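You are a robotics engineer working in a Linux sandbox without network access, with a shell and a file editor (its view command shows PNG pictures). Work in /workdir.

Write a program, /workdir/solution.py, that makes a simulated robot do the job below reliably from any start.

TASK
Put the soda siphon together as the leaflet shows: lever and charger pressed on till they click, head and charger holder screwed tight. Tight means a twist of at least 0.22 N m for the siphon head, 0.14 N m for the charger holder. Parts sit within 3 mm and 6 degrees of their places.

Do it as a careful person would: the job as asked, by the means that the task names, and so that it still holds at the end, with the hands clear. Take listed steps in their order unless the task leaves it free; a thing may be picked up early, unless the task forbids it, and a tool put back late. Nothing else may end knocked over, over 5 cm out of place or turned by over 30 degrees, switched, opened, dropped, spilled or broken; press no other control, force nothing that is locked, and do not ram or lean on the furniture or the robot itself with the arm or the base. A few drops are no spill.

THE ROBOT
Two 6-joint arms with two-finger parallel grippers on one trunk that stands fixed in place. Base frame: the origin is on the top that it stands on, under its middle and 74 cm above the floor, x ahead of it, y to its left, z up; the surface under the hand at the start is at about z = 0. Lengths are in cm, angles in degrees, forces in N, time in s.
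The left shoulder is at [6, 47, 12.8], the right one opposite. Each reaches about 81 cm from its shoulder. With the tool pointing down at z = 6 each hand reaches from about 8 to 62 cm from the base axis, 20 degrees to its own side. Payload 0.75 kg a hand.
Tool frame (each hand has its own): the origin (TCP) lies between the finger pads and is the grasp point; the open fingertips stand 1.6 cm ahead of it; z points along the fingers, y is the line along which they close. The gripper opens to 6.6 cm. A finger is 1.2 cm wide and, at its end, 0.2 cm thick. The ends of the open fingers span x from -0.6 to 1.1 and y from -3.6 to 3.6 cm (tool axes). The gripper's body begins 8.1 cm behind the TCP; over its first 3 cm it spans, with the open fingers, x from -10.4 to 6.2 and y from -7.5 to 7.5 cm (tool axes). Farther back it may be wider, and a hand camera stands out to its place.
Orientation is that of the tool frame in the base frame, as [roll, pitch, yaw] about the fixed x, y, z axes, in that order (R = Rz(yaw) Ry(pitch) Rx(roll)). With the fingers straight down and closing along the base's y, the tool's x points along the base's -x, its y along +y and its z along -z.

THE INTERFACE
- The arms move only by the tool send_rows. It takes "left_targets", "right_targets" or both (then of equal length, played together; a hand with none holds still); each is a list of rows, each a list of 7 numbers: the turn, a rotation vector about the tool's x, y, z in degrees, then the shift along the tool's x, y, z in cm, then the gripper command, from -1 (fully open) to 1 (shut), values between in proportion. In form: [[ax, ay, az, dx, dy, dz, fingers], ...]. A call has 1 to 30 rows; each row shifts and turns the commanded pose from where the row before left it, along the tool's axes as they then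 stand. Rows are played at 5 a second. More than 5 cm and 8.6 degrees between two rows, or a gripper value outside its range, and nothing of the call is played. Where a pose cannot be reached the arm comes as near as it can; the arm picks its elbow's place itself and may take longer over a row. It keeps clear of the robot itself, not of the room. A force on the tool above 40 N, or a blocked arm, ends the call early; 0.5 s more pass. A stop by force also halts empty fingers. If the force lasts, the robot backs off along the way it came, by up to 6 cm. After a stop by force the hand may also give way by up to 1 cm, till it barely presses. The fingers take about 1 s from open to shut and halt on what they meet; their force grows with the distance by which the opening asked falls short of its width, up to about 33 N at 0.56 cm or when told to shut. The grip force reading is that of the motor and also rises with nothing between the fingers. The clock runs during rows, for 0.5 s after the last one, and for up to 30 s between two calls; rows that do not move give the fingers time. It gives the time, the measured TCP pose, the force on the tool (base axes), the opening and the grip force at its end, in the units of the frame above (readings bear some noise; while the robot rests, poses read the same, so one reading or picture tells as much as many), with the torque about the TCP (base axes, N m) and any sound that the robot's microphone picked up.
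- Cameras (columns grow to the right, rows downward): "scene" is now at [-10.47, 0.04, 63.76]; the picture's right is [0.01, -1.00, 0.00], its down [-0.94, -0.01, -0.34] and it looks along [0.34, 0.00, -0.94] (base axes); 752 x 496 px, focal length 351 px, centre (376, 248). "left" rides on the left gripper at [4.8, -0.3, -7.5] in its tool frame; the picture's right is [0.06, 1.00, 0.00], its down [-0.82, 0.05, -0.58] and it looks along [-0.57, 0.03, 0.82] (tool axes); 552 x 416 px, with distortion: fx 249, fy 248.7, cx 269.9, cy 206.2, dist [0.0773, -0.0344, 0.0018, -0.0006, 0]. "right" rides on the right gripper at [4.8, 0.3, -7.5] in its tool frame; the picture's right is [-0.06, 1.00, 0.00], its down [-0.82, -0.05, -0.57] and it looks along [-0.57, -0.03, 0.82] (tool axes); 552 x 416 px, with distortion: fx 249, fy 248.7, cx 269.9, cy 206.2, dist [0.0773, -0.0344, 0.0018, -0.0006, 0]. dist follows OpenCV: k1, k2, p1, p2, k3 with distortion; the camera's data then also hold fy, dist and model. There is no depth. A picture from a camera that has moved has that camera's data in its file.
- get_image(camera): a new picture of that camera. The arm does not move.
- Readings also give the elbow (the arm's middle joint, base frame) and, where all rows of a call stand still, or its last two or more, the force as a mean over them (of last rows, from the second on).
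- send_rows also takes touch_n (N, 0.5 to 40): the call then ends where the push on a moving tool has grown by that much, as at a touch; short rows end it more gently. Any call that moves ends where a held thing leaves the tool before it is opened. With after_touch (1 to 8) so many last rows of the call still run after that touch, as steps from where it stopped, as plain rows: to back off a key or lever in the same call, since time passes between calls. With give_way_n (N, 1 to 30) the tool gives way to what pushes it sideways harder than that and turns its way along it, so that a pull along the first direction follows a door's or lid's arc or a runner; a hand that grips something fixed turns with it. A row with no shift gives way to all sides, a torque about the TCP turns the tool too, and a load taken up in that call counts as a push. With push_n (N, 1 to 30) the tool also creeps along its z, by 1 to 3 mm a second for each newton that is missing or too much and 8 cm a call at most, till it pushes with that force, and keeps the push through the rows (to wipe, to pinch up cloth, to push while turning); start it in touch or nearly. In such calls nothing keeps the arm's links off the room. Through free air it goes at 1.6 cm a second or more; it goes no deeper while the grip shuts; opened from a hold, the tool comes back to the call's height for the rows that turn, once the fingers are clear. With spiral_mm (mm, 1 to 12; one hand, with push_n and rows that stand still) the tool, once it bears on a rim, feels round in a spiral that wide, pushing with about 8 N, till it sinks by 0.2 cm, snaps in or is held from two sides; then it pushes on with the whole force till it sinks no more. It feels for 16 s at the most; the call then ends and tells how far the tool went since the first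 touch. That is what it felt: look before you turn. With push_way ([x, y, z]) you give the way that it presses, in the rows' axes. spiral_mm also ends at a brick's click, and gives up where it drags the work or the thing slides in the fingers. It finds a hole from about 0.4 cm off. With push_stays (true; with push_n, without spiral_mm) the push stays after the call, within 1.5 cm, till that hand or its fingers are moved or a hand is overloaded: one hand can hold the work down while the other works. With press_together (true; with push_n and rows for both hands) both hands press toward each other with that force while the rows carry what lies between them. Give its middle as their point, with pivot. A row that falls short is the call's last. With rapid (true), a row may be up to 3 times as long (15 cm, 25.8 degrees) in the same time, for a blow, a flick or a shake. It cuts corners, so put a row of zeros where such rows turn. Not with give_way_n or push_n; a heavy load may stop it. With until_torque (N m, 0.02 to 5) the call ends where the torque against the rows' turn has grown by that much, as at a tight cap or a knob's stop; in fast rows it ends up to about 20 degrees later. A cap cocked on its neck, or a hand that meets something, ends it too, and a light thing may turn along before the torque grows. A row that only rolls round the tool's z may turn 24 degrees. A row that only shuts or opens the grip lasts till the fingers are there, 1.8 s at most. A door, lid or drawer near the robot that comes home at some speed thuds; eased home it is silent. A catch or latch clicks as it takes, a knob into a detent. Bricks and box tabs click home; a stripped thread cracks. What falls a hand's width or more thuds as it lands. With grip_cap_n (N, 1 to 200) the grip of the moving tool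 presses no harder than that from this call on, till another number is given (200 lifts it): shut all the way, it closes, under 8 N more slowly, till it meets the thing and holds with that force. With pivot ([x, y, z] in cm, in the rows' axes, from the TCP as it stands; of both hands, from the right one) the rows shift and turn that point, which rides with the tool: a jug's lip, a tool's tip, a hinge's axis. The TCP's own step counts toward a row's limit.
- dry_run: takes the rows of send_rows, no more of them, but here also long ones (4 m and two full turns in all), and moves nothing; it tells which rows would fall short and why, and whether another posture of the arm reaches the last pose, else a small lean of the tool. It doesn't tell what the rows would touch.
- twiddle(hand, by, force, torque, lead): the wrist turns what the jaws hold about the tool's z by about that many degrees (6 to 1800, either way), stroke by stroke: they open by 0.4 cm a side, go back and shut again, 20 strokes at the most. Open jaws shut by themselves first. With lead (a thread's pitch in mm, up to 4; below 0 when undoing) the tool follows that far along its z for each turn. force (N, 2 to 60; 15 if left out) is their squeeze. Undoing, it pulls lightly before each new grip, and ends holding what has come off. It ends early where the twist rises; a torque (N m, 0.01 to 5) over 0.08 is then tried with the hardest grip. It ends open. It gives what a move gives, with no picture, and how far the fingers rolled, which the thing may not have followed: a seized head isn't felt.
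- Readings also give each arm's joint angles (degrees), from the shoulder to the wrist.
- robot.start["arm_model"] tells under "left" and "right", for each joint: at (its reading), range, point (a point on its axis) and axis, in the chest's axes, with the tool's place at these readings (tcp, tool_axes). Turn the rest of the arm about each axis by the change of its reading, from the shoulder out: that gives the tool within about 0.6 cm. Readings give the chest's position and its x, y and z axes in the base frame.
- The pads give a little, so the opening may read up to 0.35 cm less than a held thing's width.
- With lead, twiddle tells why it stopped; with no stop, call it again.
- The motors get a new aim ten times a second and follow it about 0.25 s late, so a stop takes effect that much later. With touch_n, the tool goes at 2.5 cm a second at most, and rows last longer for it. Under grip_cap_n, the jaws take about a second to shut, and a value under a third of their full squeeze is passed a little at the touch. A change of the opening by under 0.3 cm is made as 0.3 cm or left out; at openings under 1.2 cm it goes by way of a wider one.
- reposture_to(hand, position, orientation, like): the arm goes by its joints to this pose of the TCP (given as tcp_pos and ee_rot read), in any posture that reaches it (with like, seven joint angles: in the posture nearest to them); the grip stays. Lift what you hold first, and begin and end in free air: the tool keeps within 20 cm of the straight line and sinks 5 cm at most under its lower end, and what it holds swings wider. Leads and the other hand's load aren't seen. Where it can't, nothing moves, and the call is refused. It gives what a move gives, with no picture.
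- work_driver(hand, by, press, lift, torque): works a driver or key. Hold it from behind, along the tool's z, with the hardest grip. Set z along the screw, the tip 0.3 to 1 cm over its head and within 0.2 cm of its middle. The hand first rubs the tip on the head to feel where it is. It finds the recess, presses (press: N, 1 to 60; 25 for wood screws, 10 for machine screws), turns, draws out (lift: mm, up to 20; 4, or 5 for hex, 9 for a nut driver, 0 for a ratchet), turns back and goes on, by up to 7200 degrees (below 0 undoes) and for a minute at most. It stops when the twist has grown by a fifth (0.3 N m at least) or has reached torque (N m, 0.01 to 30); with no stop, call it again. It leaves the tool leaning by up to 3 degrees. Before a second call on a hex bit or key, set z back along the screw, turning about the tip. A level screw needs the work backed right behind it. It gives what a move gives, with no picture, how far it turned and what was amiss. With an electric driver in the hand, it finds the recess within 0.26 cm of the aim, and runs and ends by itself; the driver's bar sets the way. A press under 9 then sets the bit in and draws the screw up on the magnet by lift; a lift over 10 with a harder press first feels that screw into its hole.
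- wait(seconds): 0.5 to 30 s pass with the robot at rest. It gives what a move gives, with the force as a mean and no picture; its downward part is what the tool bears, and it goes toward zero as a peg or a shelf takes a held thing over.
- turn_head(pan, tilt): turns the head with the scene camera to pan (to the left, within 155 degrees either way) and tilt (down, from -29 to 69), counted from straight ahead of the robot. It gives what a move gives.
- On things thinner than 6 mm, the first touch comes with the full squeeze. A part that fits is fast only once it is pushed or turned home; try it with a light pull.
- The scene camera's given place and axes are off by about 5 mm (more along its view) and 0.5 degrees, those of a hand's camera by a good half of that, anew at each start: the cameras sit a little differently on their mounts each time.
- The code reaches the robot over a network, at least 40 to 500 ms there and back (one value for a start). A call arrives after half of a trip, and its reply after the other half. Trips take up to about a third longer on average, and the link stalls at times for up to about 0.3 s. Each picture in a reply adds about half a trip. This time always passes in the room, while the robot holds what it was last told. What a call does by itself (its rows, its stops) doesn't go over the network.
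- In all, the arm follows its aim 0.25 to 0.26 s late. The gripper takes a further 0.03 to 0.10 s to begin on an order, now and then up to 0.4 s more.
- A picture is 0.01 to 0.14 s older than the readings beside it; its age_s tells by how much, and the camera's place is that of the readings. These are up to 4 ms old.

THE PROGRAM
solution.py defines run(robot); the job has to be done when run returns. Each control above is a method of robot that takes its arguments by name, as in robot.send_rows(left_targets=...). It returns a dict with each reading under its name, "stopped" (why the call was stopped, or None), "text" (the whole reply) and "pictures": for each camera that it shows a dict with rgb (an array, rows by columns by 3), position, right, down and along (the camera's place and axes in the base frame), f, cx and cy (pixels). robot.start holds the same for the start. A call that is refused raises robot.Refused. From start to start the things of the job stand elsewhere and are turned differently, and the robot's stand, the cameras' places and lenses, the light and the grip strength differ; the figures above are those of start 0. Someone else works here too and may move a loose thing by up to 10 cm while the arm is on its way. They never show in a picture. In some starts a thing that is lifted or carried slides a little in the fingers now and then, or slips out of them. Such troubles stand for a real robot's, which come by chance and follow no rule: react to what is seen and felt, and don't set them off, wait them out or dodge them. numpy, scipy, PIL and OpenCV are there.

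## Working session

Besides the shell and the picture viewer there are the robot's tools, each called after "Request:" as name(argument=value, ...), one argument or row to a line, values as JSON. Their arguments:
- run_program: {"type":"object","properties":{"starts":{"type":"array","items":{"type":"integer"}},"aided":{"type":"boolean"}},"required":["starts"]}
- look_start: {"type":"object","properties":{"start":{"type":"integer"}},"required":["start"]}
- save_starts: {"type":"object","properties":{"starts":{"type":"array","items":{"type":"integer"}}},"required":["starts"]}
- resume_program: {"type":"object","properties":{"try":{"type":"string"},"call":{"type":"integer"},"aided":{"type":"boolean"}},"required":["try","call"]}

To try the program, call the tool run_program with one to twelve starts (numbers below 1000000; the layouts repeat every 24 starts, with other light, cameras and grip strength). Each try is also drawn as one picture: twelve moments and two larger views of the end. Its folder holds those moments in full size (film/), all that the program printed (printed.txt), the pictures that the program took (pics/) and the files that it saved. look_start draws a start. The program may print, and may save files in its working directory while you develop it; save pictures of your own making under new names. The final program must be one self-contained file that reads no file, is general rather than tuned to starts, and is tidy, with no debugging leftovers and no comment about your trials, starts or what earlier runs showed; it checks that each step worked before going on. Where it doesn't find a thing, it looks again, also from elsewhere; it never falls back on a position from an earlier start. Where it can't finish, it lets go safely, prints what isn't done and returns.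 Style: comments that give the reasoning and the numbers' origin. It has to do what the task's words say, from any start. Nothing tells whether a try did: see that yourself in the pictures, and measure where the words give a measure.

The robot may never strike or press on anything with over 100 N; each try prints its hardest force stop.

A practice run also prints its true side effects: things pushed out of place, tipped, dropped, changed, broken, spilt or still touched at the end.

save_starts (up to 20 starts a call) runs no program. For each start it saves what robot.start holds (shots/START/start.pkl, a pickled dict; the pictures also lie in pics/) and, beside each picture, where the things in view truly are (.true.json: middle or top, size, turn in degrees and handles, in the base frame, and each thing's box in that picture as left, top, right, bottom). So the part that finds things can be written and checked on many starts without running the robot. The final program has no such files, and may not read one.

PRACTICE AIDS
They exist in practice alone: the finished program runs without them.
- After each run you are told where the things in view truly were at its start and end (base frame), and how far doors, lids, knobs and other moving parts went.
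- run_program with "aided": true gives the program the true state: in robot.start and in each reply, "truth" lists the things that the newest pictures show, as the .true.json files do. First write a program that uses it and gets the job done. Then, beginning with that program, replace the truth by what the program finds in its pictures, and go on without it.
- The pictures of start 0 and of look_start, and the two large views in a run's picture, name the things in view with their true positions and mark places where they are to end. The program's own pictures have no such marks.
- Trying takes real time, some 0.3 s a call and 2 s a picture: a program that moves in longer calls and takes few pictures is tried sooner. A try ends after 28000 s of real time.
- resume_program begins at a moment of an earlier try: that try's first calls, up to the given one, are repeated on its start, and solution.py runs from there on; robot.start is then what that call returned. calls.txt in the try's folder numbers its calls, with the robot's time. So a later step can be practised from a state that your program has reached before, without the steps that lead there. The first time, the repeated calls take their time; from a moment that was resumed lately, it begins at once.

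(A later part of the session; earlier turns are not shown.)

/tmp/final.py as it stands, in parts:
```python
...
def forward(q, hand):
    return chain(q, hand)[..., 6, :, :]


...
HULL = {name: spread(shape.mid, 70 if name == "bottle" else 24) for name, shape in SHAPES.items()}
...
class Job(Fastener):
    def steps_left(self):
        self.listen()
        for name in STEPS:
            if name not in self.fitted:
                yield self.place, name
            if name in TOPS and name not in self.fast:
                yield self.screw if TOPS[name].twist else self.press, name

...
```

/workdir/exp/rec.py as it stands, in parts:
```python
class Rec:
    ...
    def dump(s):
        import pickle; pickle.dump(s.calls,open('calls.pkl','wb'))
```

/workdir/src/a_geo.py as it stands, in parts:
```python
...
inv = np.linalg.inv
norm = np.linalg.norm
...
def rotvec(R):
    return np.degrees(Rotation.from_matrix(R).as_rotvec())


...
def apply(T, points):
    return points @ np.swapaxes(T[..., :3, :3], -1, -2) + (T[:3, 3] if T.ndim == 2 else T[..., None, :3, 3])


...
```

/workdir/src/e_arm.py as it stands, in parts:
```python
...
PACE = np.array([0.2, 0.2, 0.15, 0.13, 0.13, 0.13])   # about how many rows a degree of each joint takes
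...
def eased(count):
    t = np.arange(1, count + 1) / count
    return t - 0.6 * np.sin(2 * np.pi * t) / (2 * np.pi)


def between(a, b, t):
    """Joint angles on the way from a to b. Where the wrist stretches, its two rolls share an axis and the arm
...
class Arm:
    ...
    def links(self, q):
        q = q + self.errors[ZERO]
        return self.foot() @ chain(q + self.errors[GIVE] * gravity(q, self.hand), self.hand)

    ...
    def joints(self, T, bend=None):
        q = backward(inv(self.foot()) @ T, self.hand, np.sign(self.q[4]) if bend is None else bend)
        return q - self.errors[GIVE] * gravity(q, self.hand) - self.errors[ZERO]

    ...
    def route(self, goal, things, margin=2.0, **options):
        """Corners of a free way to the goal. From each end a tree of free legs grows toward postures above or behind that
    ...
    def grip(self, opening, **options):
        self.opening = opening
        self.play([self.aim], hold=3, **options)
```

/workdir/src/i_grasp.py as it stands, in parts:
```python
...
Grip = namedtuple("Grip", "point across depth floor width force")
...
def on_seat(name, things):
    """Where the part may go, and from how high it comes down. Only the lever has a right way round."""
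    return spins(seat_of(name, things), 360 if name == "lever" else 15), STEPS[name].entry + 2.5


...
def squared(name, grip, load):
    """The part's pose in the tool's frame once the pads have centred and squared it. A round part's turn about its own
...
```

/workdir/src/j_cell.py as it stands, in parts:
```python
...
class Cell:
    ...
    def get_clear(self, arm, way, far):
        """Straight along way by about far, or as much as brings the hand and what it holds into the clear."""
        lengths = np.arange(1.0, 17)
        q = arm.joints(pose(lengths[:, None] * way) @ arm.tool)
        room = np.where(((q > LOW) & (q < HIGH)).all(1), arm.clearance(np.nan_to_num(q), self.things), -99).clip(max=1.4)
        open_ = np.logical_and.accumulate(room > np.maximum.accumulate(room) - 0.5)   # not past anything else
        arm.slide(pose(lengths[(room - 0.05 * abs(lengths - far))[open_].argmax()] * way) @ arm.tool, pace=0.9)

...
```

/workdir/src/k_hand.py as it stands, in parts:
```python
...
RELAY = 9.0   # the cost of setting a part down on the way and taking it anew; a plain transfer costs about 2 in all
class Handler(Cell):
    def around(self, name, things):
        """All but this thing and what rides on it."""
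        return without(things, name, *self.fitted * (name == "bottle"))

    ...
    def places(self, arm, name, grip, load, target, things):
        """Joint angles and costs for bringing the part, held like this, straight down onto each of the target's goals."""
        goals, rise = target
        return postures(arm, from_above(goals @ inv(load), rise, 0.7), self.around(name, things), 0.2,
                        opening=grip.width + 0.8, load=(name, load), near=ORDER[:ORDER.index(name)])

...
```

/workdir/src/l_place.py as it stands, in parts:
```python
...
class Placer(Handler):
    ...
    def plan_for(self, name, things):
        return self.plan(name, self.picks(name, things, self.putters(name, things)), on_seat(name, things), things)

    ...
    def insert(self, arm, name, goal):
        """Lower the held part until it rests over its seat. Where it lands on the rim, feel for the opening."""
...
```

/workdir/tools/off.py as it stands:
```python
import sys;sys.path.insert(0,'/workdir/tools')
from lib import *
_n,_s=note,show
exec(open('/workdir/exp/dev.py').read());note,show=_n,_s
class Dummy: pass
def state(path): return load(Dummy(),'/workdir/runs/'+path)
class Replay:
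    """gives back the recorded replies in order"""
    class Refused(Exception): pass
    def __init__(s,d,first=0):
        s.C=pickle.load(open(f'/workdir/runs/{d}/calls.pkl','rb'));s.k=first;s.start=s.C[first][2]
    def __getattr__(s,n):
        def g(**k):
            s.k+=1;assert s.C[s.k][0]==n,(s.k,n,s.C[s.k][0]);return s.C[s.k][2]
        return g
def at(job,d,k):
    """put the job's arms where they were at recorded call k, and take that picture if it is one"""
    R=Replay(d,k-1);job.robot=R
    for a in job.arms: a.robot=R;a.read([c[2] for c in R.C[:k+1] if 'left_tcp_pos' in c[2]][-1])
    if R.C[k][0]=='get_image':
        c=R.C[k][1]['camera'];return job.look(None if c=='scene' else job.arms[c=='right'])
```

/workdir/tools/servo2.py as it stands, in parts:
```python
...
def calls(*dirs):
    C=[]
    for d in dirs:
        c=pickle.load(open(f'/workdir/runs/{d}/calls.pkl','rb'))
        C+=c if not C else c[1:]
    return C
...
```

```bash
cd /workdir && cat src/l_place.py; cat tools/t_fallen2.py | head -60
```

```text
# ---------------------------------------------------------------- putting the parts on

MOVE = 4.0   # what moving the bottle costs, over and above its grasp; three times that if it must go over other things


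def likeliest(misses):
    """Where the opening most likely is, given where a part has landed on the rim instead. All is along the camera's
    view, which is the less certain, and across it; the unit is the part's play in its seat."""
    spots = np.mgrid[-5:5.1:0.25, -3:3.1:0.25].reshape(2, -1).T
    odds = np.exp(-((spots / (2, 1.3)) ** 2).sum(1))
    for miss in misses:
        odds *= 1 - 0.85 * np.exp(-(norm(spots - miss, axis=1) / 1.2) ** 4)
    return spots[odds.argmax()]


def flank(view, foot):
    """The step sideways from this point to the middle of the bottle's teal flank, or None if that is not in view."""
    side, across = unit(np.cross(Z, foot - view.eye)), np.linspace(-5.5, 5.5, 111)
    points = foot + across[:, None, None] * side + np.linspace(2, 10, 17)[:, None] * Z
    teal = np.percentile(view.amount("teal", view.project(points)), 75, axis=1)   # past fingers and lettering
    band = across[(teal > 0.5) & (abs(across - across[np.convolve(teal, np.ones(57), "same").argmax()]) < 3.5)]
    note("flank", len(band), band[[0, -1]] if len(band) else None)
    if len(band) > 42:   # gloss may take from its width, and something blue behind it add to it: it tells less then
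        middle, doubt = (band[0] + band[-1]) / 2, max((6.1 - np.ptp(band)) / 4, (np.ptp(band) - 5.8) / 2)
        return side * (middle - np.clip(middle, -doubt, doubt))


class Placer(Handler):
    def station(self, things):
        """The cheapest way to work on the bottle where it stands: one hand round its flank, camera underneath, the other
        turning freely above the head and above wherever the socket may end. Its load is the bottle's foot."""
        foot = pose(things["bottle"][:3, 3] * (1, 1, 0))
        loose = without(things, "bottle", *list(STEPS)[:4], *self.fitted)
        azimuth, tilt, high = np.mgrid[0:360:10, 70:91:10, 6.5:10.1:1].reshape(3, -1)
        tools = pose(high[:, None] * Z, aimed(azimuth, tilt)) @ pose(-0.6 * Z)
        tops = foot @ pose(np.array([(0, 0, 17.5), *ring(SOCKET, 24)])[:, None], aimed(np.arange(0, 360, 30), 0))
        plans = []
        for arm in self.free_arms():
            turning = postures(arm.other, from_above(tops.reshape(-1, 4, 4), 4), loose, opening=5.3, load=None)[1]
            starts, costs = postures(arm, from_behind(foot @ tools, 6), {**loose, "work": foot}, opening=OPEN)
            costs += 0.5 * self.attempts * arm.random.random(len(costs))
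            k = costs.argmin()   # the wrist's stop always takes one of the twelve turns
            cost = costs[k] + np.minimum(np.sort(turning.reshape(5, -1))[:, :-1], 60).mean()
            plans.append(Plan(cost, arm, None, inv(tools[k]), starts[k]))
        return min(plans, key=lambda plan: plan.cost)

    def steady(self):
        """Have one hand hold the bottle still, and give the other."""
        if not self.steadying:
            plan = self.station(self.things)
            if plan.cost == np.inf:
                raise Setback("no hand can hold the bottle where it stands")
            arm, foot = plan.arm, self.things["bottle"][:3, 3] * (1, 1, 0)
            note("steady", plan.cost, arm.hand, plan.start)
            arm.opening = OPEN
            arm.travel(plan.start, self.things)
            for back in (3.5, 1):   # the open fingers pass the bottle by only 3 mm
                step = flank(self.look(arm), foot)
                if step is None or norm(step) > 1.2:
                    self.missing["bottle"] = self.things["bottle"]
                    raise Setback("the bottle is not where it was")
                foot = foot + step
                arm.slide(pose(foot) @ inv(plan.load) @ pose(-back * Z), pace=0.7, free=back > 3)
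            if arm.reaches(pose(foot) @ inv(plan.load), 0.9, step=0.35):
                arm.grip(0, grip_cap_n=200)
            note("held", arm.width, arm.reply[arm.hand + "_grasp_force"])
            if not holds(arm, 6.1):
                self.missing["bottle"] = self.things["bottle"]
                raise Setback("the fingers are not round the bottle")
            self.steadying = arm
        return self.steadying.other

    def putters(self, name, things):
        """The arms that may put the part on. The charger wedges in its socket, so the bottle is held for it."""
        return [self.station(things).arm.other] if name == "charger" and not self.steadying else self.free_arms()

    def plan_for(self, name, things):
        return self.plan(name, self.picks(name, things, self.putters(name, things)), on_seat(name, things), things)

    def outlook(self, spot):
        """What the steps to come would cost with the bottle at this spot: those before the head, and the rest."""
        things, costs = {**self.things, "bottle": pose(spot)}, np.zeros(2)
        for k, name in enumerate(STEPS):
            if name not in self.fitted:
                cost = self.plan_for(name, things).cost
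                if cost > RELAY and name != "dip tube" and self.picks(name, things, self.arms, aside=True):
                    cost = RELAY   # only the dip tube cannot be stood anywhere else
                costs[int(k > 2)] += min(cost, 50)
            things[name] = seat_of(name, things)
            if name == "head":
                costs[1] += 2 * min(self.station(things).cost, 50)
        return costs

    def arrange(self):
        """Stand the bottle where the steps to come are easiest. That is about 41 cm from the shoulder of the arm that
        screws: near enough for its tool to point straight down, and still in the other arm's reach."""
        free, room = self.free_spots("bottle")
        spots = [self.things["bottle"][:3, 3] * (1, 1, 0)]
        for hand in SIDE:
            near, far = (norm((free - shoulder(side))[:, :2], axis=1) for side in (hand, OTHER[hand]))
            spots += best_apart(free, np.minimum(room, 6) - 0.4 * abs(near - 41) - 0.5 * np.maximum(far - 60, 0), 7, 4.5)
        early, late = np.transpose([self.outlook(spot) for spot in spots])
        note("outlook", *[f"\n      {spot[:2]} {a:.1f} {b:.1f}" for spot, a, b in zip(spots, early, late)])
        # The bottle can be moved once more before the head goes on.
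        costs = early + (late if "gasket" in self.fitted else np.minimum(late, late.min() + 2 * MOVE))
        costs[1:] += [MOVE * (1 + 2 * (self.lane(spots[0], spot) is None)) for spot in spots[1:]]
        least, best, picks = costs[0], None, self.picks("bottle", self.things, self.arms, aside=True)
        for k in np.argsort(costs):
            if costs[k] < least:
                target = self.on_spots("bottle", spins(pose(spots[k])))
                plan = self.plan("bottle", picks, target, self.things)
                if costs[k] + plan.cost < least:
                    least, best = costs[k] + plan.cost, (plan, target)
        if best:
            note("move bottle", least, best[1][0][0, :3, 3])
            self.put(self.take("bottle", best[0]), best[1])
            if norm((self.things["bottle"] - best[1][0][0])[:2, 3]) > 1.5:
                raise Setback("the bottle had to be set down on the way")
        self.arranged = True

    def vantages(self, arm, view, parts):
        """Two ways, one to each side, from here to where the camera sees much of these parts: across, then up or down.
        From right above them, the fingers and what they hold are in the way."""
        side = unit(arm.tool[:3, 1] * (1, 1, 0))
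        shifts = np.mgrid[-7.5:7.6:2.5, -5:5.1:2.5, -5:2.6:2.5].reshape(3, -1).T
        steps = shifts @ np.array([np.cross(side, Z), side, Z])
        ways = pose(steps[:, None] * np.array([(1, 1, 0), (1, 1, 0.5), (1, 1, 1)])) @ arm.tool
        q, merit = arm.joints(ways), np.zeros(len(ways))
        for k in np.nonzero(in_range(q).all(1) & (abs(q - arm.q).max((1, 2)) < 45) & (shifts[:, 1] != 0))[0]:
            if arm.clearance(q[k], self.things).min() > 1:
                merit[k] = sum(imagined(view, ways[k, 2]).outline(
                    SHAPES[part], self.things[part], list(without(self.things, part).items()))[3].sum() for part in parts)
        merit /= 1 + norm(shifts, axis=1) / 8
        best = [(merit * (sign * shifts[:, 1] > 0)).argmax() for sign in (1, -1)]
        note("vantages", shifts[best].tolist(), merit[best])
        return [ways[k, ::2] for k in dict.fromkeys(best) if merit[k] > 0]

    def from_aside(self, arm):
        """Have the other cameras measure where the dip tube's end hangs over the mouth, and correct its lean by that."""
        T, mouth = arm.tool @ arm.load[1], self.things["neck tube"]
        views = self.look_round(T[:3, 3]) + [self.look()]
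        seen, sure = fit(SHAPES["neck tube"], mouth, views, (0.4, 0.4, 0.3, 0.01, 0.01, 0.01),
                         [("bottle", self.things["bottle"])])
        shift, pads = pose((seen - mouth)[:3, 3]), arm.tool @ TIPS
        tube, share = fit(SHAPES["dip tube"], shift @ T, views, (0.2, 0.2, 0.2, 1, 3, 1), frame=shift @ pads)
        miss = (inv(shift) @ tube - T)[:3, 3]
        note("from aside", len(views), sure, share, shift[:3, 3], miss, miss @ unit(np.cross(arm.tool[:3, 1], Z)), gap(T, tube)[3:])
        for view in views: show(view, "dip tube", tube); show(view, "neck tube", seen)
        if min(sure, share) > SURE:
            swing = rot(np.degrees(np.cross(miss, Z)) / (pads - T)[2, 3])
            load = inv(arm.tool) @ pose(pads[:3, 3], swing) @ pose(-pads[:3, 3]) @ T
            arm.load, arm.glimpses = ("dip tube", load), [load]

    def line_up(self, arm, name):
        """Bring the held part over its seat and measure both in the same pictures, so that the arm's errors cancel.
        Gives the part's pose when it is home."""
        goal, base = self.carry(arm, on_seat(name, self.things)), STEPS[name].base
        turned, views, back = inv(seat_of(name, self.things)) @ goal, [self.in_hand(arm)], arm.tool
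        for across, end in self.vantages(arm, views[0], {self.mark("bottle"), base}):
            arm.slide(back, across, end, free=True)
            views.append(self.in_hand(arm))
            back = across
        arm.slide(back)
        self.confirm("bottle", views, 0.25)
        goal = seat_of(name, self.things) @ turned
        if name == "dip tube" and end_unseen(arm.load[1]):
            self.from_aside(arm)
        if name == "holder":   # the charger may lean a little in its socket, and it is its top that has to be met
            T, share = fit(SHAPES[base], self.things[base], views, (0.05, 0.05, 0.05, 1.5, 1.5, 0.01),
                           list(without(self.things, base).items()))
            note("charger top", share, gap(self.things[base], T))
            goal = pose((share > SURE) * (apply(T, 6 * Z) - apply(self.things[base], 6 * Z)) * (1, 1, 0)) @ goal
        return goal

    def wedge(self, arm):
        """Push the charger into its socket far enough to stand, and tell whether it went. It sinks by 0.15 to 0.4 cm for
        10 N there, and not at all on the rim."""
        heights = []
        for force in (3, 6, 9, 12):
            arm.push(-force * Z)
            heights.append(arm.tool[2, 3])
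            note("   wedge", force, arm.bearing(-Z), arm.tool[:3, 3], rotvec((arm.tool @ arm.load[1])[:3, :3] @ spin(Z, -heading((arm.tool @ arm.load[1])[:3, 0]))), self.sounds)
            if heights[0] - heights[-1] > 0.3:
                break
        return heights[0] - heights[-1] > 0.1

    def insert(self, arm, name, goal):
        """Lower the held part until it rests over its seat. Where it lands on the rim, feel for the opening."""
        step, side, misses = STEPS[name], unit(arm.tool[:3, 1] * (1, 1, 0)), []
        axes, long = np.array([np.cross(side, Z), side]), step.entry > 3
        inside = step.entry - 1.2 if long else step.rest

        def offset():
            return (arm.tool @ arm.load[1] - goal)[:3, 3]

        def lower(start, end, shift):
            rim = apply(arm.load[1], max(step.entry - start, 0) * Z)   # the part's point that passes the rim
            arm.approach(pose(end * Z + shift) @ goal @ inv(arm.load[1]), -Z, start - end, point=rim)
            note("lowered", name, axes @ shift, offset()[2], axes @ offset(), gap(goal, arm.tool @ arm.load[1])[3:])

        def peck(shift):
            arm.slide(pose((step.entry + 1.5) * Z + shift) @ goal @ inv(arm.load[1]))
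            if misses and long:
                self.in_hand(arm)   # a long part swings in the fingers when its end is pushed aside
            lower(step.entry + 0.5, inside, shift)

        def entered():
            limit = max(step.most, inside + 0.3)
            if name == "charger" and self.wedge(arm):
                return True
            if offset()[2] < limit:
                self.in_hand(arm)   # the rim may have pushed it up in the fingers instead
            return offset()[2] < limit

        if name == "lever":
            # It goes on by only 0.7 cm, and a picture tells little along the line of sight. Set on the stem's top, well
            # off the middle, it shows how far out that is.
            peck(0.35 * side)
            sight = goal[:3, 3] - arm.camera(arm.q)[:3, 3]
            goal = pose(sight / sight[2] * np.clip(offset()[2] - step.entry, -0.4, 0.4)) @ goal
        for _ in range(16 if name == "lever" else 8):
            shift = step.play * likeliest(misses) @ axes
            peck(shift)
            if entered():
                break
            misses.append(axes @ (arm.unbent @ arm.load[1] - goal)[:3, 3] / step.play)
        else:
            raise Setback(f"the {name} does not go in")
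        if long:
            lower(step.rest + 0.6, step.rest, 0.5 * shift * (name != "dip tube"))
            if offset()[2] > step.most + (name == "neck tube"):   # that one is light and smooth: it drops the last bit
                raise Setback(f"the {name} sticks on its way down")

    def place(self, name):
        """Put the part on loosely, with whichever hand does it best."""
        arm = next((arm for arm in self.arms if arm.load), None)
        if not arm:
            if not self.arranged and "head" not in self.fitted:
                self.arrange()
            plan = self.plan_for(name, self.things)
            if self.steadying and plan.cost > 6:
                self.let_go()
                plan = self.plan_for(name, self.things)
            if plan.cost > RELAY and self.relay(name, self.putters(name, self.things), plan.cost):
                return
            if not plan.arm:
                self.arranged = False
                raise Setback(f"no grasp brings the {name} to the bottle")
            arm = self.take(name, plan)
        if name == "charger" and not self.steadying:
            self.park(arm)
            self.steady()
        goal = self.line_up(arm, name)
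        self.insert(arm, name, goal)
        self.release(arm, arm.tool @ arm.load[1], 0.9)
        if not self.seated(name, self.things[name], [self.look(arm)]):
            self.missing[name] = self.things[name]
            raise Setback(f"the {name} is not seen on its seat")
        self.arranged &= name != "gasket"
        self.park(arm)
import sys;sys.path.insert(0,'/workdir/tools')
from t_fallen import *
rows=[]
for d in CASES:
    job,V=case(d);T=pickle.load(open(f'/workdir/view/fallen_{d}.pkl','rb'))[0]
    th=without(job.things,'head','bottle',*job.fitted)
    W=nearest('head',T,V)[:4]
    rows.append(np.hstack([overlay(v,[(SHAPES['head'],T)],list(th.items()),sz=330) for v in W]))
cv2.imwrite('/workdir/view/p.png',np.vstack(rows))
```

```bash
cd /workdir && cat > solution.py <<'E'
def run(robot):
    s = robot.start
    print(s["text"][:900])
E
sed -n 1,200p src/j_cell.py | grep -n "def \|table" | head -60; ls runs/072_start235; grep -n "def free_spots" -A22 src/j_cell.py
```

```text
6:# every joint, for the calibration, and their pictures cover the table on that side.
14:def table_under(things):
15:    """Spots that are surely on the table: well inside the hull of all that stands on it, the robot included. Colour
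24:    """The two arms, the cameras, and what is known of the things on the table."""
26:    def __init__(self, robot):
30:        self.things, self.table, self.wood, self.head_error = {}, None, {}, np.zeros(6)
36:    def free_arms(self):
39:    def look(self, arm=None):
47:    def park(self, arm, **options):
53:    def get_clear(self, arm, way, far):
61:    def let_go(self):
69:    def tour(self, arm):
79:    def survey(self):
80:        """Look the table over with all three cameras, calibrate them, and find the things."""
83:        scene.wood = self.wood["scene"] = np.median(scene.table_colours(), 0)
89:            self.wood[arm.hand] = np.median(np.concatenate([view.table_colours() for view in own]), 0)
104:        self.table = table_under(self.things)
106:    def mark(self, name):
110:    def update(self, name, T):
121:    def sighted(self, name, views, shift=0.4):
124:        T, share = on_table(part, self.things[part], views, self.things, shift)
131:    def confirm(self, name, views, shift=0.4):
136:    def seated(self, name, last, views):
144:            least = max(least, on_table("mouth", self.things["bottle"], views, {}, 0.2)[1] + 0.1)
152:    def lose(self, name):
156:    def relocate(self, name, views):
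157:        """Search the whole of these views for a thing on the table. Look-alikes reach a share of 0.3."""
164:    def turned(self, head, views):
167:        fits = [on_table("head", head @ turn(yaw * Z), views, others, 0.2) for yaw in range(0, 360, 15)]
171:    def retrace(self, views):
172:        """Search these views for the bottle's flank. Half of that mirrors the table, so half the share will do."""
175:            T, share = on_table("flank", T, views, loose, 0.8)
185:    def by_seat(self, name):
190:    def recognise(self, name, views):
calls.pkl
calls.txt
film
film.png
log.txt
pics
printed.txt
shown.pkl
solution.py
state_10_0.pkl
state_11_0.pkl
state_11_1.pkl
state_11_2.pkl
state_11_3.pkl
state_1_0.pkl
state_2_0.pkl
state_3_0.pkl
state_4_0.pkl
state_4_1.pkl
state_5_0.pkl
state_6_0.pkl
state_6_1.pkl
state_7_0.pkl
state_8_0.pkl
state_9_0.pkl
252:    def free_spots(self, name, least=1.5):
253-        """Spots of the table where the part would have at least this much room round it, and how much that is."""
254-        spots, others = self.table, without(self.things, name, *self.fitted)
255-        room = distance(STAND + [s for thing in others.items() for s in placed(*thing)], spots + 0.7 * Z)
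256-        room -= norm(apply(RESTS[name][0], HULL[name])[:, :2], axis=1).max()
257-        return spots[room > least], room[room > least]
```

Request:
resume_program(
  try="073_start249",
  call=146,
)

```text
start 249: the program ran to its end; ended at 379 s after 0 calls; force stops 0; side effects: none; picture: runs/074_start249/film.png
truly, at the start (base frame, cm): soda siphon bottle middle [19.2, 24.2, 7.7], turned 2.0 degrees; neck tube middle [-13.3, -20.4, 2.4], turned 72.0 degrees; dip tube middle [-0.2, -21.1, 8.2], turned 88.0 degrees; gasket middle [8.4, -22.1, 0.4], turned -16.0 degrees; siphon head middle [8.3, 23.3, 2.8], turned 58.0 degrees; siphon lever middle [-2.6, 31.2, 0.9], turned -48.0 degrees; soda charger middle [1.7, 11.4, 0.9], turned 127.0 degrees; charger holder middle [11.4, -0.5, 1.4], turned 75.0 degrees
truly, at the end (base frame, cm): soda siphon bottle middle [7.0, -8.3, 7.7], turned -29.0 degrees; dip tube middle [-0.2, -21.1, 8.2], turned 88.0 degrees; gasket middle [8.4, -22.1, 0.4], turned -16.0 degrees; siphon head middle [8.3, 23.3, 2.8], turned 58.0 degrees; siphon lever middle [-2.6, 31.2, 0.9], turned -48.0 degrees; soda charger middle [1.7, 11.4, 0.9], turned 127.0 degrees; charger holder middle [11.4, -0.5, 1.4], turned 75.0 degrees; leaflet middle [-18.4, 7.4, 13.3], turned 88.0 degrees; drying block middle [-0.2, -21.1, 1.5], turned 88.0 degrees
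time: 379.0
left_tcp_pos: [26.35, 44.58, 29.21]
left_ee_rot: [177.2, -0.9, 160.8]
left_force: [-0.9, -0.7, 0.4]
left_torque: [-0.02, 0.03, 0.03]
left_gripper_width: 6.59
left_grasp_force: 0.0
left_joint angles: [9.7, -27.5, 0.0, 104.0, -3.0, 103.9, -10.4]
left_elbow: [-2.4, 48.4, 42.21]
right_tcp_pos: [4.8, -4.98, 42.07]
right_ee_rot: [-135.2, 26.7, -45.8]
right_force: [1.9, -1.5, -4.5]
right_torque: [0.34, 0.01, 0.16]
right_gripper_width: 0.0
right_grasp_force: 21.6
right_joint angles: [103.9, -9.9, 0.0, 77.7, -28.6, 69.9, -19.6]
right_elbow: [5.81, -46.29, 43.4]
right joints allow a turn about the tool's z of: [190.0, -150.0]
chest position: [-0.0, -0.0, 12.79]
chest axes: [[1.0, 0.0, 0.0], [0.0, 1.0, 0.0], [0.0, 0.0, 1.0]]
head pan, tilt: [0.0, 68.8]
heard: thud, thud
stopped in row 21 (right hand): the held thing left the tool; the commanded pose is now the measured one
```

```bash
cd /workdir && cp bak/solution_073.py solution.py; cat exp/dev.py; sed -n 1,68p src/j_cell.py; cat tools/lib.py | head -30
```

```text
import pickle, os, traceback
np.set_printoptions(precision=2, suppress=True, linewidth=200)
LOG, SHOWN, REC = [], [], []


def note(*a):
    with open("log.txt", "a") as f:
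        f.write(f"{len(REC[0].calls) + REC[0].base - 1 if REC else 0:3d} " + " ".join(f"{x:.2f}" if isinstance(x, float) else str(x) for x in a) + "\n")


def show(view, name, T, things=(), wanted=True, sz=200):
    if not wanted: return
    shape = SHAPES[name]
    held, view.held = view.held, [h for h in view.held if h[0] is not shape]
    P, u, n, l, p = view.outline(shape, T, things)
    view.held = held
    H, W = view.rgb.shape[:2]
    w = u if len(u) > 5 and name != "bottle" else view.project(apply(T, shape.mid[shape.mid[:, 2] > shape.mid[:, 2].max() - 3]))
    lo, hi = np.clip(w.min(0), 0, [W, H]), np.clip(w.max(0), 0, [W, H])
    c, k = (lo + hi) / 2, sz / ((hi - lo).max() * 1.3 + 30)
    A = np.array([[k, 0, sz / 2 - k * c[0]], [0, k, sz / 2 - k * c[1]]])
    im = cv2.warpAffine(view.rgb[..., ::-1], A, (sz, sz), flags=cv2.INTER_CUBIC)
    if len(u):
        off, sure = view.edges(u, n, p, 1.5)
        for q, g in zip(u @ A[:, :2].T + A[:, 2], sure * ramp(abs(off), 1.6, .6)):
            cv2.circle(im, tuple((q * 16).astype(int)), 12, (0, 255, 0) if g > .4 else (255, 0, 255), -1, cv2.LINE_AA, 4)
    label = f"{len(REC[0].calls) + REC[0].base - 1 if REC else 0} {name}"
    cv2.putText(im, label, (3, 13), 0, 0.45, (0, 0, 0), 3); cv2.putText(im, label, (3, 13), 0, 0.45, (0, 255, 255), 1)
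    SHOWN.append((int(label.split()[0]), cv2.imencode('.jpg', im)[1]))


class Rec:
    def __init__(s, robot):
        s._r = robot; s.start = robot.start; s.Refused = robot.Refused; s.calls = [0]; s.base = 0; REC[:] = [s]
        s.f = open('stream.pkl', 'wb'); pickle.dump(('start', {}, robot.start), s.f)

    def __getattr__(s, n):
        f = getattr(s._r, n)
        def g(**k):
            r = f(**k); s.calls.append(0); pickle.dump((n, k, r), s.f)
            odd = [l for l in r.get("text", "").split("\n") if l and not l.startswith(("time", "left", "right", "chest", "head pan", "picture"))]
            if odd and n != "get_image":
                note("TEXT", odd, [k for k in r if not k.startswith(("time", "left", "right", "chest", "head pan", "picture", "text", "stopped"))])
            return r
        return g

    def dump(s):
        s.f.close()
        with open('stream.pkl', 'rb') as f:
            pickle.dump([pickle.load(f) for _ in s.calls], open('calls.pkl', 'wb'))
        os.remove('stream.pkl')
        pickle.dump(SHOWN, open('shown.pkl', 'wb'))


def save(job, tag):
    n = len(REC[0].calls) + REC[0].base - 1
    note("SAVE", tag)
    state = {k: v for k, v in job.__dict__.items() if k not in ("robot", "arms")}
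    state = {k: ("ARM", v.hand) if isinstance(v, Arm) else v for k, v in state.items()}
    pickle.dump((n, state, [{k: tuple(v) if isinstance(v, Grip) else [a.load[1]] * bool(v) if k == "glimpses" and a.load else [] if k == "glimpses" else v for k, v in a.__dict__.items() if k not in ("robot", "other")} for a in job.arms]), open(f"state_{tag}.pkl", "wb"))


def load(robot, path, call=None):
    n, state, arms = pickle.load(open(path, "rb"))
    job = Job.__new__(Job)
    job.robot, job.arms = robot, tuple(Arm.__new__(Arm) for _ in arms)
    for a, d, o in zip(job.arms, arms, job.arms[::-1]):
        d['mount'] = d.get('true_mount', d['mount'])
        a.__dict__.update({'readings': 1, 'snags': np.zeros((0, 6)), 'glimpses': [d['load'][1]] if d['load'] else [], **d}, robot=robot, other=o)
        a.grasp = a.grasp and Grip(*a.grasp)
    for a in job.arms: a.sounds = state.get("sounds", [])
    job.__dict__.update({k: job.arms[v[1] == "right"] if isinstance(v, tuple) and len(v) == 2 and isinstance(v[0], str) and v[0] == "ARM" else v for k, v in state.items()})
    if job.table.dtype == bool: job.table = table_under(pickle.load(open(os.path.dirname(path) + "/state_11_0.pkl", "rb"))[1]["things"])
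    robot.base = call or n
    if call:
        for a in job.arms:
            a.read(robot.start)
            a.aim, a.readings = a.felt_aim(), 1
    return job


main = run


def run(robot):
    robot = Rec(robot)
    try:
        main(robot)
    except Exception:
        note(traceback.format_exc())
        print(traceback.format_exc()[-400:])
    finally:
        robot.dump()


# ---------------------------------------------------------------- the workplace

# Where the left hand looks from at the start (the right one mirrors it): x, y, z, azimuth, tilt, roll. The poses turn
# every joint, for the calibration, and their pictures cover the table on that side.
SURVEY = ((17, 9, 23, 60, 0, 0), (-6, 24, 23, 0, 0, 0), (8, 24, 25, -15, 35, 0), (12, 28, 24, 0, 0, 0),
          (19, 9, 23, -40, 0, 0), (15, 15, 24, -110, 30, -60), (-6, 20, 23, -90, 0, 0), (9, 20, 24, -135, 0, 0),
          (0, 24, 25, -110, 40, 120), (16, 13, 26, -60, 45, 180), (22, 30, 24, 175, 0, 0), (22, 26, 24, -90, 0, 0))
TALLEST = 16.5   # of the loose parts: the dip tube in its block
SURE = 0.3       # a part counts as seen when this share of its outline lies on edges; the right pose gives 0.5 to 0.9


def table_under(things):
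    """Spots that are surely on the table: well inside the hull of all that stands on it, the robot included. Colour
    would not tell, as a floor may look like wood."""
    feet = np.concatenate([apply(T, HULL[name]) for name, T in things.items()])
    sides = ConvexHull(np.r_[feet[feet[:, 2] < 3, :2], hoop(10.4) + (6, 47), hoop(10.4) + (6, -47), hoop(5)]).equations
    spots = GRID[::2, ::2].reshape(-1, 3)
    return spots[(spots[:, :2] @ sides[:, :2].T + sides[:, 2]).max(1) < -2]


class Cell:
    """The two arms, the cameras, and what is known of the things on the table."""

    def __init__(self, robot):
        self.robot, self.sounds = robot, []
        self.arms = left, right = Arm(robot, "left", self.sounds), Arm(robot, "right", self.sounds)
        left.other, right.other = right, left
        self.things, self.table, self.wood, self.head_error = {}, None, {}, np.zeros(6)
        self.fitted, self.fast = [], set()   # the parts that are on the bottle, and those of them made fast
        self.missing = {}                    # things to look for, each with its last pose if it has one
        self.steadying = None                # the arm that holds the bottle still
        self.arranged, self.attempts = False, 0

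    def free_arms(self):
        return [arm for arm in self.arms if not arm.load and arm is not self.steadying]

    def look(self, arm=None):
        """A new view from this arm's camera, or from the head's."""
        camera = arm.hand if arm else "scene"
        view = View(self.robot.get_image(camera=camera)["pictures"][camera], self.arms, arm)
        view.wood = self.wood.get(camera)
        view.camera = view.camera if arm else nudge(view.given, self.head_error)
        return view

    def park(self, arm, **options):
        side = SIDE[arm.hand]
        q = arm.joints(pose((27, 44 * side, 29), aimed(-20 * side, 0)), 1)
        if abs(q - arm.q).max() > 5:
            arm.travel(q, self.things, **options)

    def get_clear(self, arm, way, far):
        """Straight along way by about far, or as much as brings the hand and what it holds into the clear."""
        lengths = np.arange(1.0, 17)
        q = arm.joints(pose(lengths[:, None] * way) @ arm.tool)
        room = np.where(((q > LOW) & (q < HIGH)).all(1), arm.clearance(np.nan_to_num(q), self.things), -99).clip(max=1.4)
        open_ = np.logical_and.accumulate(room > np.maximum.accumulate(room) - 0.5)   # not past anything else
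        arm.slide(pose(lengths[(room - 0.05 * abs(lengths - far))[open_].argmax()] * way) @ arm.tool, pace=0.9)

    def let_go(self):
        """Free the hand that holds the bottle still."""
        arm, self.steadying = self.steadying, None
        if arm:
            arm.grip(OPEN)
            self.get_clear(arm, -arm.tool[:3, 2], 6)
            self.park(arm)

import sys,pickle,json,glob,time,os
_R='/workdir/'
for _f in sorted(glob.glob(_R+'src/*.py')): exec(compile(open(_f).read(),_f,'exec'))
def note(*a):pass
def show(*a,**k):pass
sys.path.insert(0,_R+'tools')
from sheet import sheet
np.set_printoptions(precision=2,suppress=True,linewidth=200)
def overlay(view,items,things=(),box_=None,sz=None,gain=1.):
    """items: (shape,T)"""
    O=[view.outline(s,T,things) for s,T in items]
    H,W=view.rgb.shape[:2];A=np.array([[1.,0,0],[0,1,0]]);size=(W,H)
    if sz:
        u=np.concatenate([view.project(apply(T,s.mid[::7])) for s,T in items]);lo=np.clip(u.min(0),0,[W,H]);hi=np.clip(u.max(0),0,[W,H]);c=(lo+hi)/2;k=sz/((hi-lo).max()*1.15+24)
        A=np.array([[k,0,sz/2-k*c[0]],[0,k,sz/2-k*c[1]]]);size=(sz,sz)
    im=cv2.warpAffine(view.rgb[...,::-1],A,size,flags=cv2.INTER_CUBIC);im=(255*(im/255)**(1/gain)).astype(np.uint8)
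    for P,u,n,l,p in O:
        if not len(u): continue
        off,sure=view.edges(u,n,p,1.5)
        for q,g in zip(u@A[:,:2].T+A[:,2],sure*ramp(abs(off),1.6,.6)): cv2.circle(im,tuple((q*16).astype(int)),14,(0,255,0) if g>.4 else (255,0,255),-1,cv2.LINE_AA,4)
    return im
```

```bash
cd /workdir && export OMP_NUM_THREADS=1 OPENBLAS_NUM_THREADS=1 && cat > tools/mk_carry.py <<'E'
"""collect carrying problems (arm state after the lift, goal) from saved states"""
import sys;sys.path.insert(0,'/workdir/tools')
from off import *
out=[]
for d in sorted(glob.glob(f'/workdir/runs/{sys.argv[1]}_start*')):
    for f in sorted(glob.glob(d+'/state_*_0.pkl')):
        job=state(f[len('/workdir/runs/'):]); job.sounds=[]
        steps=list(job.steps_left())
        if not steps or steps[0][0].__name__!='place': continue
        name=steps[0][1]
        if name=='neck tube' or name=='head':   # the bottle may be moved first
            nxt=sorted(glob.glob(d+f'/state_{len(steps)-1}_0.pkl'))
            if not nxt: continue
            th=state(nxt[0][len('/workdir/runs/'):]).things
            for k in ['bottle']+job.fitted: job.things[k]=th[k]
        plan=job.plan_for(name,job.things)
        if not plan.arm or plan.cost>RELAY: continue
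        arm=plan.arm; T=job.things[name]@inv(plan.load)
        load=squared(name,plan.grip,plan.load)
        arm.q=arm.joints(T,np.sign(plan.start[4])); arm.load=(name,load); arm.grasp=plan.grip; arm.width=plan.grip.width; arm.opening=0
        job.things=job.around(name,job.things)
        def slide(T,**k): arm.q=arm.joints(T)
        arm.slide=slide; job.get_clear(arm,Z,2); del arm.slide
        target=on_seat(name,job.things)
        starts,costs=job.places(arm,name,arm.grasp,load,target,job.things)
        order=np.argsort(costs+0.03*norm((starts-arm.q)*PACE,axis=1))
        out.append((f[len('/workdir/runs/'):],name,arm.hand,arm.q,load,tuple(plan.grip),job.things,starts[order[0]]))
        print(f,name,flush=True)
pickle.dump(out,open(f'/workdir/view/carry_{sys.argv[1]}.pkl','wb'))
E
(python3 tools/mk_carry.py 072 > /tmp/a.txt 2>&1 &  python3 tools/mk_carry.py 062 > /tmp/b.txt 2>&1; wait); tail -n 3 /tmp/a.txt /tmp/b.txt; wc -l /tmp/a.txt /tmp/b.txt
```

```text
==> /tmp/a.txt <==
/workdir/runs/072_start243/state_6_0.pkl lever
/workdir/runs/072_start243/state_8_0.pkl head
/workdir/runs/072_start243/state_9_0.pkl gasket

==> /tmp/b.txt <==
/workdir/runs/062_start230/state_8_0.pkl head
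/workdir/runs/062_start230/state_9_0.pkl gasket
/workdir/runs/062_start231/state_11_0.pkl neck tube
  55 /tmp/a.txt
  55 /tmp/b.txt
 110 total
```

```bash
cd /workdir && export OMP_NUM_THREADS=1 OPENBLAS_NUM_THREADS=1 && cat > tools/t_carry.py <<'E'
import sys;sys.path.insert(0,'/workdir/tools')
from off import *
rows=[]
for run in sys.argv[1].split(','):
  for f,name,hand,q,ld,grip,things,goal in pickle.load(open(f'/workdir/view/carry_{run}.pkl','rb')):
    job=state(f);arm=job.arms[hand=='right'];arm.q,arm.load,arm.grasp,arm.width,arm.opening=q,(name,ld),Grip(*grip),grip[4],0
    t0=time.process_time()
    try: c=arm.route(goal,things)
    except Setback: print(f,name,'NO WAY');continue
    dt=time.process_time()-t0
    path=[]
    for a, b in zip(c, c[1:]):
        T = forward(between(a, b, np.linspace(0, 1, 21)), arm.hand);steps = inv(T[:-1]) @ T[1:]
        count = 20 * max(norm(steps[:, :3, 3], axis=1).max() / 2.8, norm(rotvec(steps[:, :3, :3]), axis=1).max() / 5.3)
        path += [*between(a, b, eased(int(count) + 2)), b]
    P=apply(arm.links(np.array(path))[:,6]@ld,HULL[name]);mid=P.mean(1);low=P[...,2].min(1)
    off=norm(mid[:,None,:2]-job.table[::3,:2],axis=2).min(1)
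    base=np.minimum(norm(mid[:,:2]-(6,47),axis=1),norm(mid[:,:2]-(6,-47),axis=1))
    rows.append((len(path),low.max(),low.mean(),low[-1],(off>4).mean(),off.max(),(base<15).mean(),dt))
    if len(sys.argv)>2: print(f[4:12],name.ljust(10),len(c),np.array(rows[-1]),flush=True)
R=np.array(rows);print('rows maxlow meanlow endlow offshare offmax baseshare time');print('mean',R.mean(0));print(np.percentile(R,[50,75,90,100],axis=0))
print('rows above 25:',(R[:,1]>25).mean(),' off rows',(R[:,0]*R[:,4]).sum()/R[:,0].sum(),' base rows',(R[:,0]*R[:,6]).sum()/R[:,0].sum(),'mean height by row',(R[:,0]*R[:,2]).sum()/R[:,0].sum())
E
python3 tools/t_carry.py 072,062 v
```

```text
start232 dip tube   3 [15.   18.34 14.75 18.12  0.    1.88  0.    0.21]
start232 neck tube  3 [18.   17.95 13.29 17.94  0.    1.83  0.    0.11]
start232 charger    3 [24.   28.86 18.12 21.58  0.    1.46  0.    1.72]
start232 lever      3 [18.   22.31 16.98 22.31  0.    1.85  0.    0.26]
start232 head       3 [37.   23.55 12.39 19.22  0.    1.4   0.    0.27]
start232 gasket     3 [18.   19.77 13.75 19.77  0.    1.55  0.    0.12]
start233 lever      3 [21.   25.84 19.14 22.24  0.    1.69  0.    0.96]
start233 head       3 [17.   21.13 15.01 19.13  0.    1.63  0.    0.12]
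start233 gasket     3 [16.   21.89 15.02 19.89  0.    1.51  0.    0.16]
start234 dip tube   3 [15.   22.19 16.21 18.19  0.    1.03  0.    0.21]
start234 neck tube  3 [15.   19.91 14.11 17.91  0.    1.54  0.    0.12]
start234 lever      6 [48.   22.38 17.61 22.27  0.15  5.82  0.    5.52]
start234 head       3 [64.   65.35 37.09 19.16  0.    1.76  0.    6.51]
start234 gasket     4 [70.   63.23 39.16 19.75  0.49 30.36  0.    3.71]
start235 dip tube   3 [15.   18.06 14.32 18.06  0.    1.72  0.    0.11]
start235 neck tube  4 [23.   19.55 14.34 17.85  0.    1.8   0.    0.32]
start235 holder     4 [36.   27.51 14.02 26.86  0.    1.78  0.    0.87]
start235 head       3 [19.   20.47 16.17 19.18  0.    1.39  0.    0.27]
start235 gasket     3 [25.   19.67 13.46 19.67  0.    1.6   0.    0.12]
start236 neck tube  3 [23.   21.1  16.45 17.93  0.    1.49  0.    0.65]
start236 holder     4 [36.   31.1  15.91 26.76  0.    1.77  0.14  2.19]
start236 lever      4 [33.   22.36 15.77 22.25  0.    2.21  0.    1.08]
start236 head       3 [16.   21.18 14.76 19.18  0.    1.28  0.    0.19]
start237 dip tube   3 [14.   18.31 14.34 18.31  0.    1.74  0.    0.11]
start237 neck tube  3 [14.   19.08 14.47 18.    0.    1.35  0.    0.32]
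start237 head       3 [25.   23.91 14.9  19.29  0.    1.47  0.    0.23]
start237 gasket     3 [20.   19.83 13.94 19.83  0.    1.86  0.    0.12]
start238 dip tube   3 [14.   18.28 14.72 18.23  0.    1.82  0.    0.09]
start238 neck tube  3 [18.   19.97 13.1  17.96  0.    1.45  0.    0.18]
start238 lever      4 [44.   25.48 19.45 22.3   0.    1.67  0.    2.02]
start238 head       3 [29.   23.27 12.51 19.31  0.    1.49  0.    0.2 ]
start238 gasket     3 [21.   19.85 14.66 19.85  0.    2.96  0.05  0.23]
start239 lever      3 [27.   24.2  15.27 22.19  0.    1.67  0.    0.21]
start239 head       3 [18.   19.34 14.59 19.22  0.    1.48  0.    0.08]
start239 gasket     2 [23.   22.37 16.29 19.96  0.    1.42  0.    0.02]
start240 neck tube  3 [35.   37.52 24.98 17.97  0.    1.58  0.    1.27]
start240 lever      5 [51.   24.33 13.68 22.3   0.31 12.25  0.    7.15]
start240 head       3 [17.   19.47 15.74 19.2   0.    1.82  0.    0.7 ]
start240 gasket     3 [17.   21.98 15.05 19.98  0.    1.6   0.    0.14]
start241 dip tube   2 [15.   18.2  13.58 18.2   0.    1.72  0.    0.02]
start241 neck tube  4 [18.   18.61 14.05 17.91  0.    1.57  0.    0.48]
start241 holder     5 [43.   30.2  21.71 26.83  0.    1.88  0.    2.3 ]
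start241 charger    4 [36.   31.53 20.06 21.53  0.    1.8   0.    2.85]
start241 head       3 [16.   23.16 16.16 19.16  0.    1.19  0.    0.18]
start241 gasket     3 [18.   21.82 14.35 19.81  0.    1.81  0.    0.17]
start242 dip tube   3 [14.   18.24 14.52 18.24  0.    1.39  0.    0.09]
start242 neck tube  4 [18.   19.05 14.45 17.96  0.    1.26  0.    0.65]
start242 charger    3 [45.   23.55 12.84 21.56  0.    1.68  0.    0.21]
start242 head       3 [15.   19.27 15.09 19.22  0.    1.48  0.    0.45]
start242 gasket     3 [18.   21.82 14.34 19.82  0.    1.68  0.    0.18]
start243 dip tube   3 [14.   18.21 14.53 18.21  0.    1.66  0.    0.16]
start243 neck tube  3 [20.   19.96 12.88 17.95  0.    1.49  0.    0.17]
start243 lever      4 [54.   22.3  14.64 22.3   0.    1.86  0.    0.36]
start243 head       4 [21.   23.3  17.3  19.3   0.    1.48  0.    0.69]
start243 gasket     4 [28.   23.98 18.   19.98  0.    1.59  0.    0.27]
start220 dip tube   3 [13.   18.24 14.35 18.24  0.    1.69  0.    0.1 ]
start220 neck tube  4 [16.   19.96 13.92 17.98  0.    1.54  0.    0.52]
start220 charger    5 [41.   25.91 18.68 21.58  0.    1.78  0.    1.95]
start220 head       3 [17.   20.83 15.9  19.31  0.    1.69  0.    0.29]
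start220 gasket     4 [22.   19.83 13.03 19.83  0.    2.7   0.    0.21]
start221 dip tube   2 [16.   18.32 13.96 18.32  0.    1.41  0.    0.02]
start221 neck tube  3 [18.   18.08 13.2  18.08  0.    1.65  0.    0.11]
start221 holder     4 [44.   28.8  18.53 26.81  0.    3.6   0.    2.13]
start221 lever      3 [22.   22.27 15.61 22.27  0.    1.74  0.    0.24]
start221 head       3 [16.   19.64 15.33 19.24  0.    1.44  0.    0.45]
start221 gasket     3 [19.   20.76 16.38 19.84  0.    1.38  0.    0.25]
start222 dip tube   3 [15.   18.36 14.4  18.36  0.    1.31  0.    0.12]
start222 neck tube  3 [21.   20.73 16.69 17.97  0.    1.76  0.33  0.22]
start222 holder     4 [37.   28.25 22.73 26.81  0.    1.34  0.    1.29]
start222 lever      3 [21.   22.23 15.82 22.23  0.    1.61  0.    0.24]
start222 head       4 [24.   22.74 16.67 19.24  0.    1.5   0.    0.8 ]
start222 gasket     3 [15.   20.   15.24 20.    0.    1.24  0.    0.42]
start223 dip tube   3 [13.   18.15 14.09 18.15  0.    1.25  0.    0.11]
start223 neck tube  3 [17.   19.   15.18 17.89  0.    1.74  0.    0.24]
start223 charger    4 [40.   23.19 18.9  21.59  0.    1.51  0.07  2.71]
start223 head       3 [21.   23.91 15.34 19.29  0.    1.61  0.    0.24]
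start223 gasket     3 [14.   19.94 15.32 19.77  0.    0.72  0.    0.39]
start224 dip tube   3 [14.   18.18 14.78 18.18  0.    1.38  0.    0.14]
start224 neck tube  3 [17.   17.89 13.48 17.89  0.    1.84  0.    0.19]
start224 charger    3 [34.   31.15 22.36 21.58  0.    1.73  0.    1.35]
start224 lever      4 [40.   24.06 19.68 22.27  0.    1.78  0.    0.47]
start224 head       3 [33.   21.38 12.72 19.36  0.    1.7   0.    0.25]
start224 gasket     3 [15.   19.8  15.21 19.8   0.    1.21  0.    0.27]
start226 dip tube   3 [14.   18.26 14.56 18.26  0.    1.76  0.    0.12]
start226 neck tube  3 [14.   18.03 13.37 18.03  0.    1.27  0.    0.26]
start226 charger    4 [29.   23.59 13.31 21.58  0.    1.83  0.    0.2 ]
start226 head       3 [15.   19.96 15.58 19.29  0.    1.82  0.    0.31]
start226 gasket     3 [22.   19.87 14.45 19.87  0.    1.63  0.    0.2 ]
start227 dip tube   3 [24.   22.23 15.23 18.23  0.    1.41  0.    0.14]
start227 neck tube  3 [22.   23.28 17.26 17.94  0.    1.88  0.    0.51]
start227 charger    5 [34.   25.59 18.11 21.59  0.    1.54  0.    1.48]
start227 head       2 [19.   19.59 14.22 19.23  0.    1.72  0.    0.02]
start227 gasket     4 [20.   21.84 15.2  19.84  0.    1.58  0.    0.29]
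start228 dip tube   3 [15.   18.08 13.82 18.08  0.    1.78  0.    0.13]
start228 neck tube  4 [16.   17.88 12.96 17.88  0.    1.83  0.    0.33]
start228 charger    4 [35.   25.75 16.73 21.61  0.    1.61  0.    2.02]
start228 head       4 [25.   21.46 14.59 19.27  0.    1.8   0.    0.39]
start228 gasket     3 [15.   19.89 15.21 19.78  0.    1.54  0.    0.39]
start229 dip tube   3 [16.   18.13 13.91 18.13  0.    1.26  0.    0.08]
start229 neck tube  3 [17.   17.98 13.34 17.98  0.    1.7   0.    0.09]
start229 head       3 [25.   23.24 14.98 19.24  0.    1.28  0.    0.29]
start229 gasket     3 [16.   23.67 16.44 19.67  0.    1.39  0.    0.16]
start230 dip tube   3 [13.   18.16 14.28 18.16  0.    1.69  0.    0.12]
start230 neck tube  3 [18.   18.02 13.79 17.96  0.    1.28  0.    0.2 ]
start230 holder     4 [35.   27.09 16.75 26.75  0.    1.71  0.    2.11]
start230 charger    3 [40.   22.86 11.62 21.57  0.    1.65  0.    0.36]
start230 lever      3 [17.   22.44 16.94 22.19  0.    1.79  0.    0.28]
start230 head       3 [14.   22.89 16.93 19.2   0.    1.64  0.    0.41]
start230 gasket     3 [18.   20.33 16.06 19.89  0.    1.77  0.    0.26]
start231 neck tube  3 [19.   17.99 13.46 17.99  0.    1.95  0.    0.08]
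rows maxlow meanlow endlow offshare offmax baseshare time
mean [23.67 22.49 15.86 19.89  0.01  2.03  0.01  0.68]
[[19.   21.11 15.   19.29  0.    1.65  0.    0.25]
 [27.75 23.29 16.42 21.15  0.    1.78  0.    0.5 ]
 [40.   27.13 18.7  22.27  0.    1.86  0.    2.02]
 [70.   65.35 39.16 26.86  0.49 30.36  0.33  7.15]]
rows above 25: 0.15454545454545454  off rows 0.021889400921658985  base rows 0.006144393241167435 mean height by row 16.974631852849058
```

```bash
cd /workdir && for f in runs/0[3-7]*_start*/log.txt; do awk -v f=$f '/ take /{t=$3" "$4; n=$1} /SETBACK.*held thing left/{print substr(f,6,12), $1, t, n}' $f; done; ls -d runs/0[3-7]*_start* | wc -l; for r in 037 039 041 042 043 046 049 058 062 072; do echo $r $(ls -d runs/${r}_start* | wc -l); done; tail -n +1 runs/073_start253/printed.txt; python3 - <<'E'
import re
L=[l.split() for l in open('/workdir/runs/073_start253/calls.txt')]
print(len(L))
E
```

```text
037_start24/ 313 head 5.34 217
039_start61/ 658 holder 2.72 486
039_start61/ 692 holder 2.72 486
043_start130 206 head 1.65 193
046_start143 479 bottle 0.97 468
046_start155 71 bottle 0.80 55
046_start155 245 head 3.06 230
062_start225 81 bottle 1.05 55
062_start230 243 bottle 0.87 217
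072_start235 85 neck tube 71
162
037 10
039 10
041 10
042 10
043 10
046 8
049 8
058 12
062 12
072 12
Setback: the left arm was stopped: stopped in row 5 (left hand): the held thing left the tool; the commanded pose is now the measured one
The siphon is put together.
664
```

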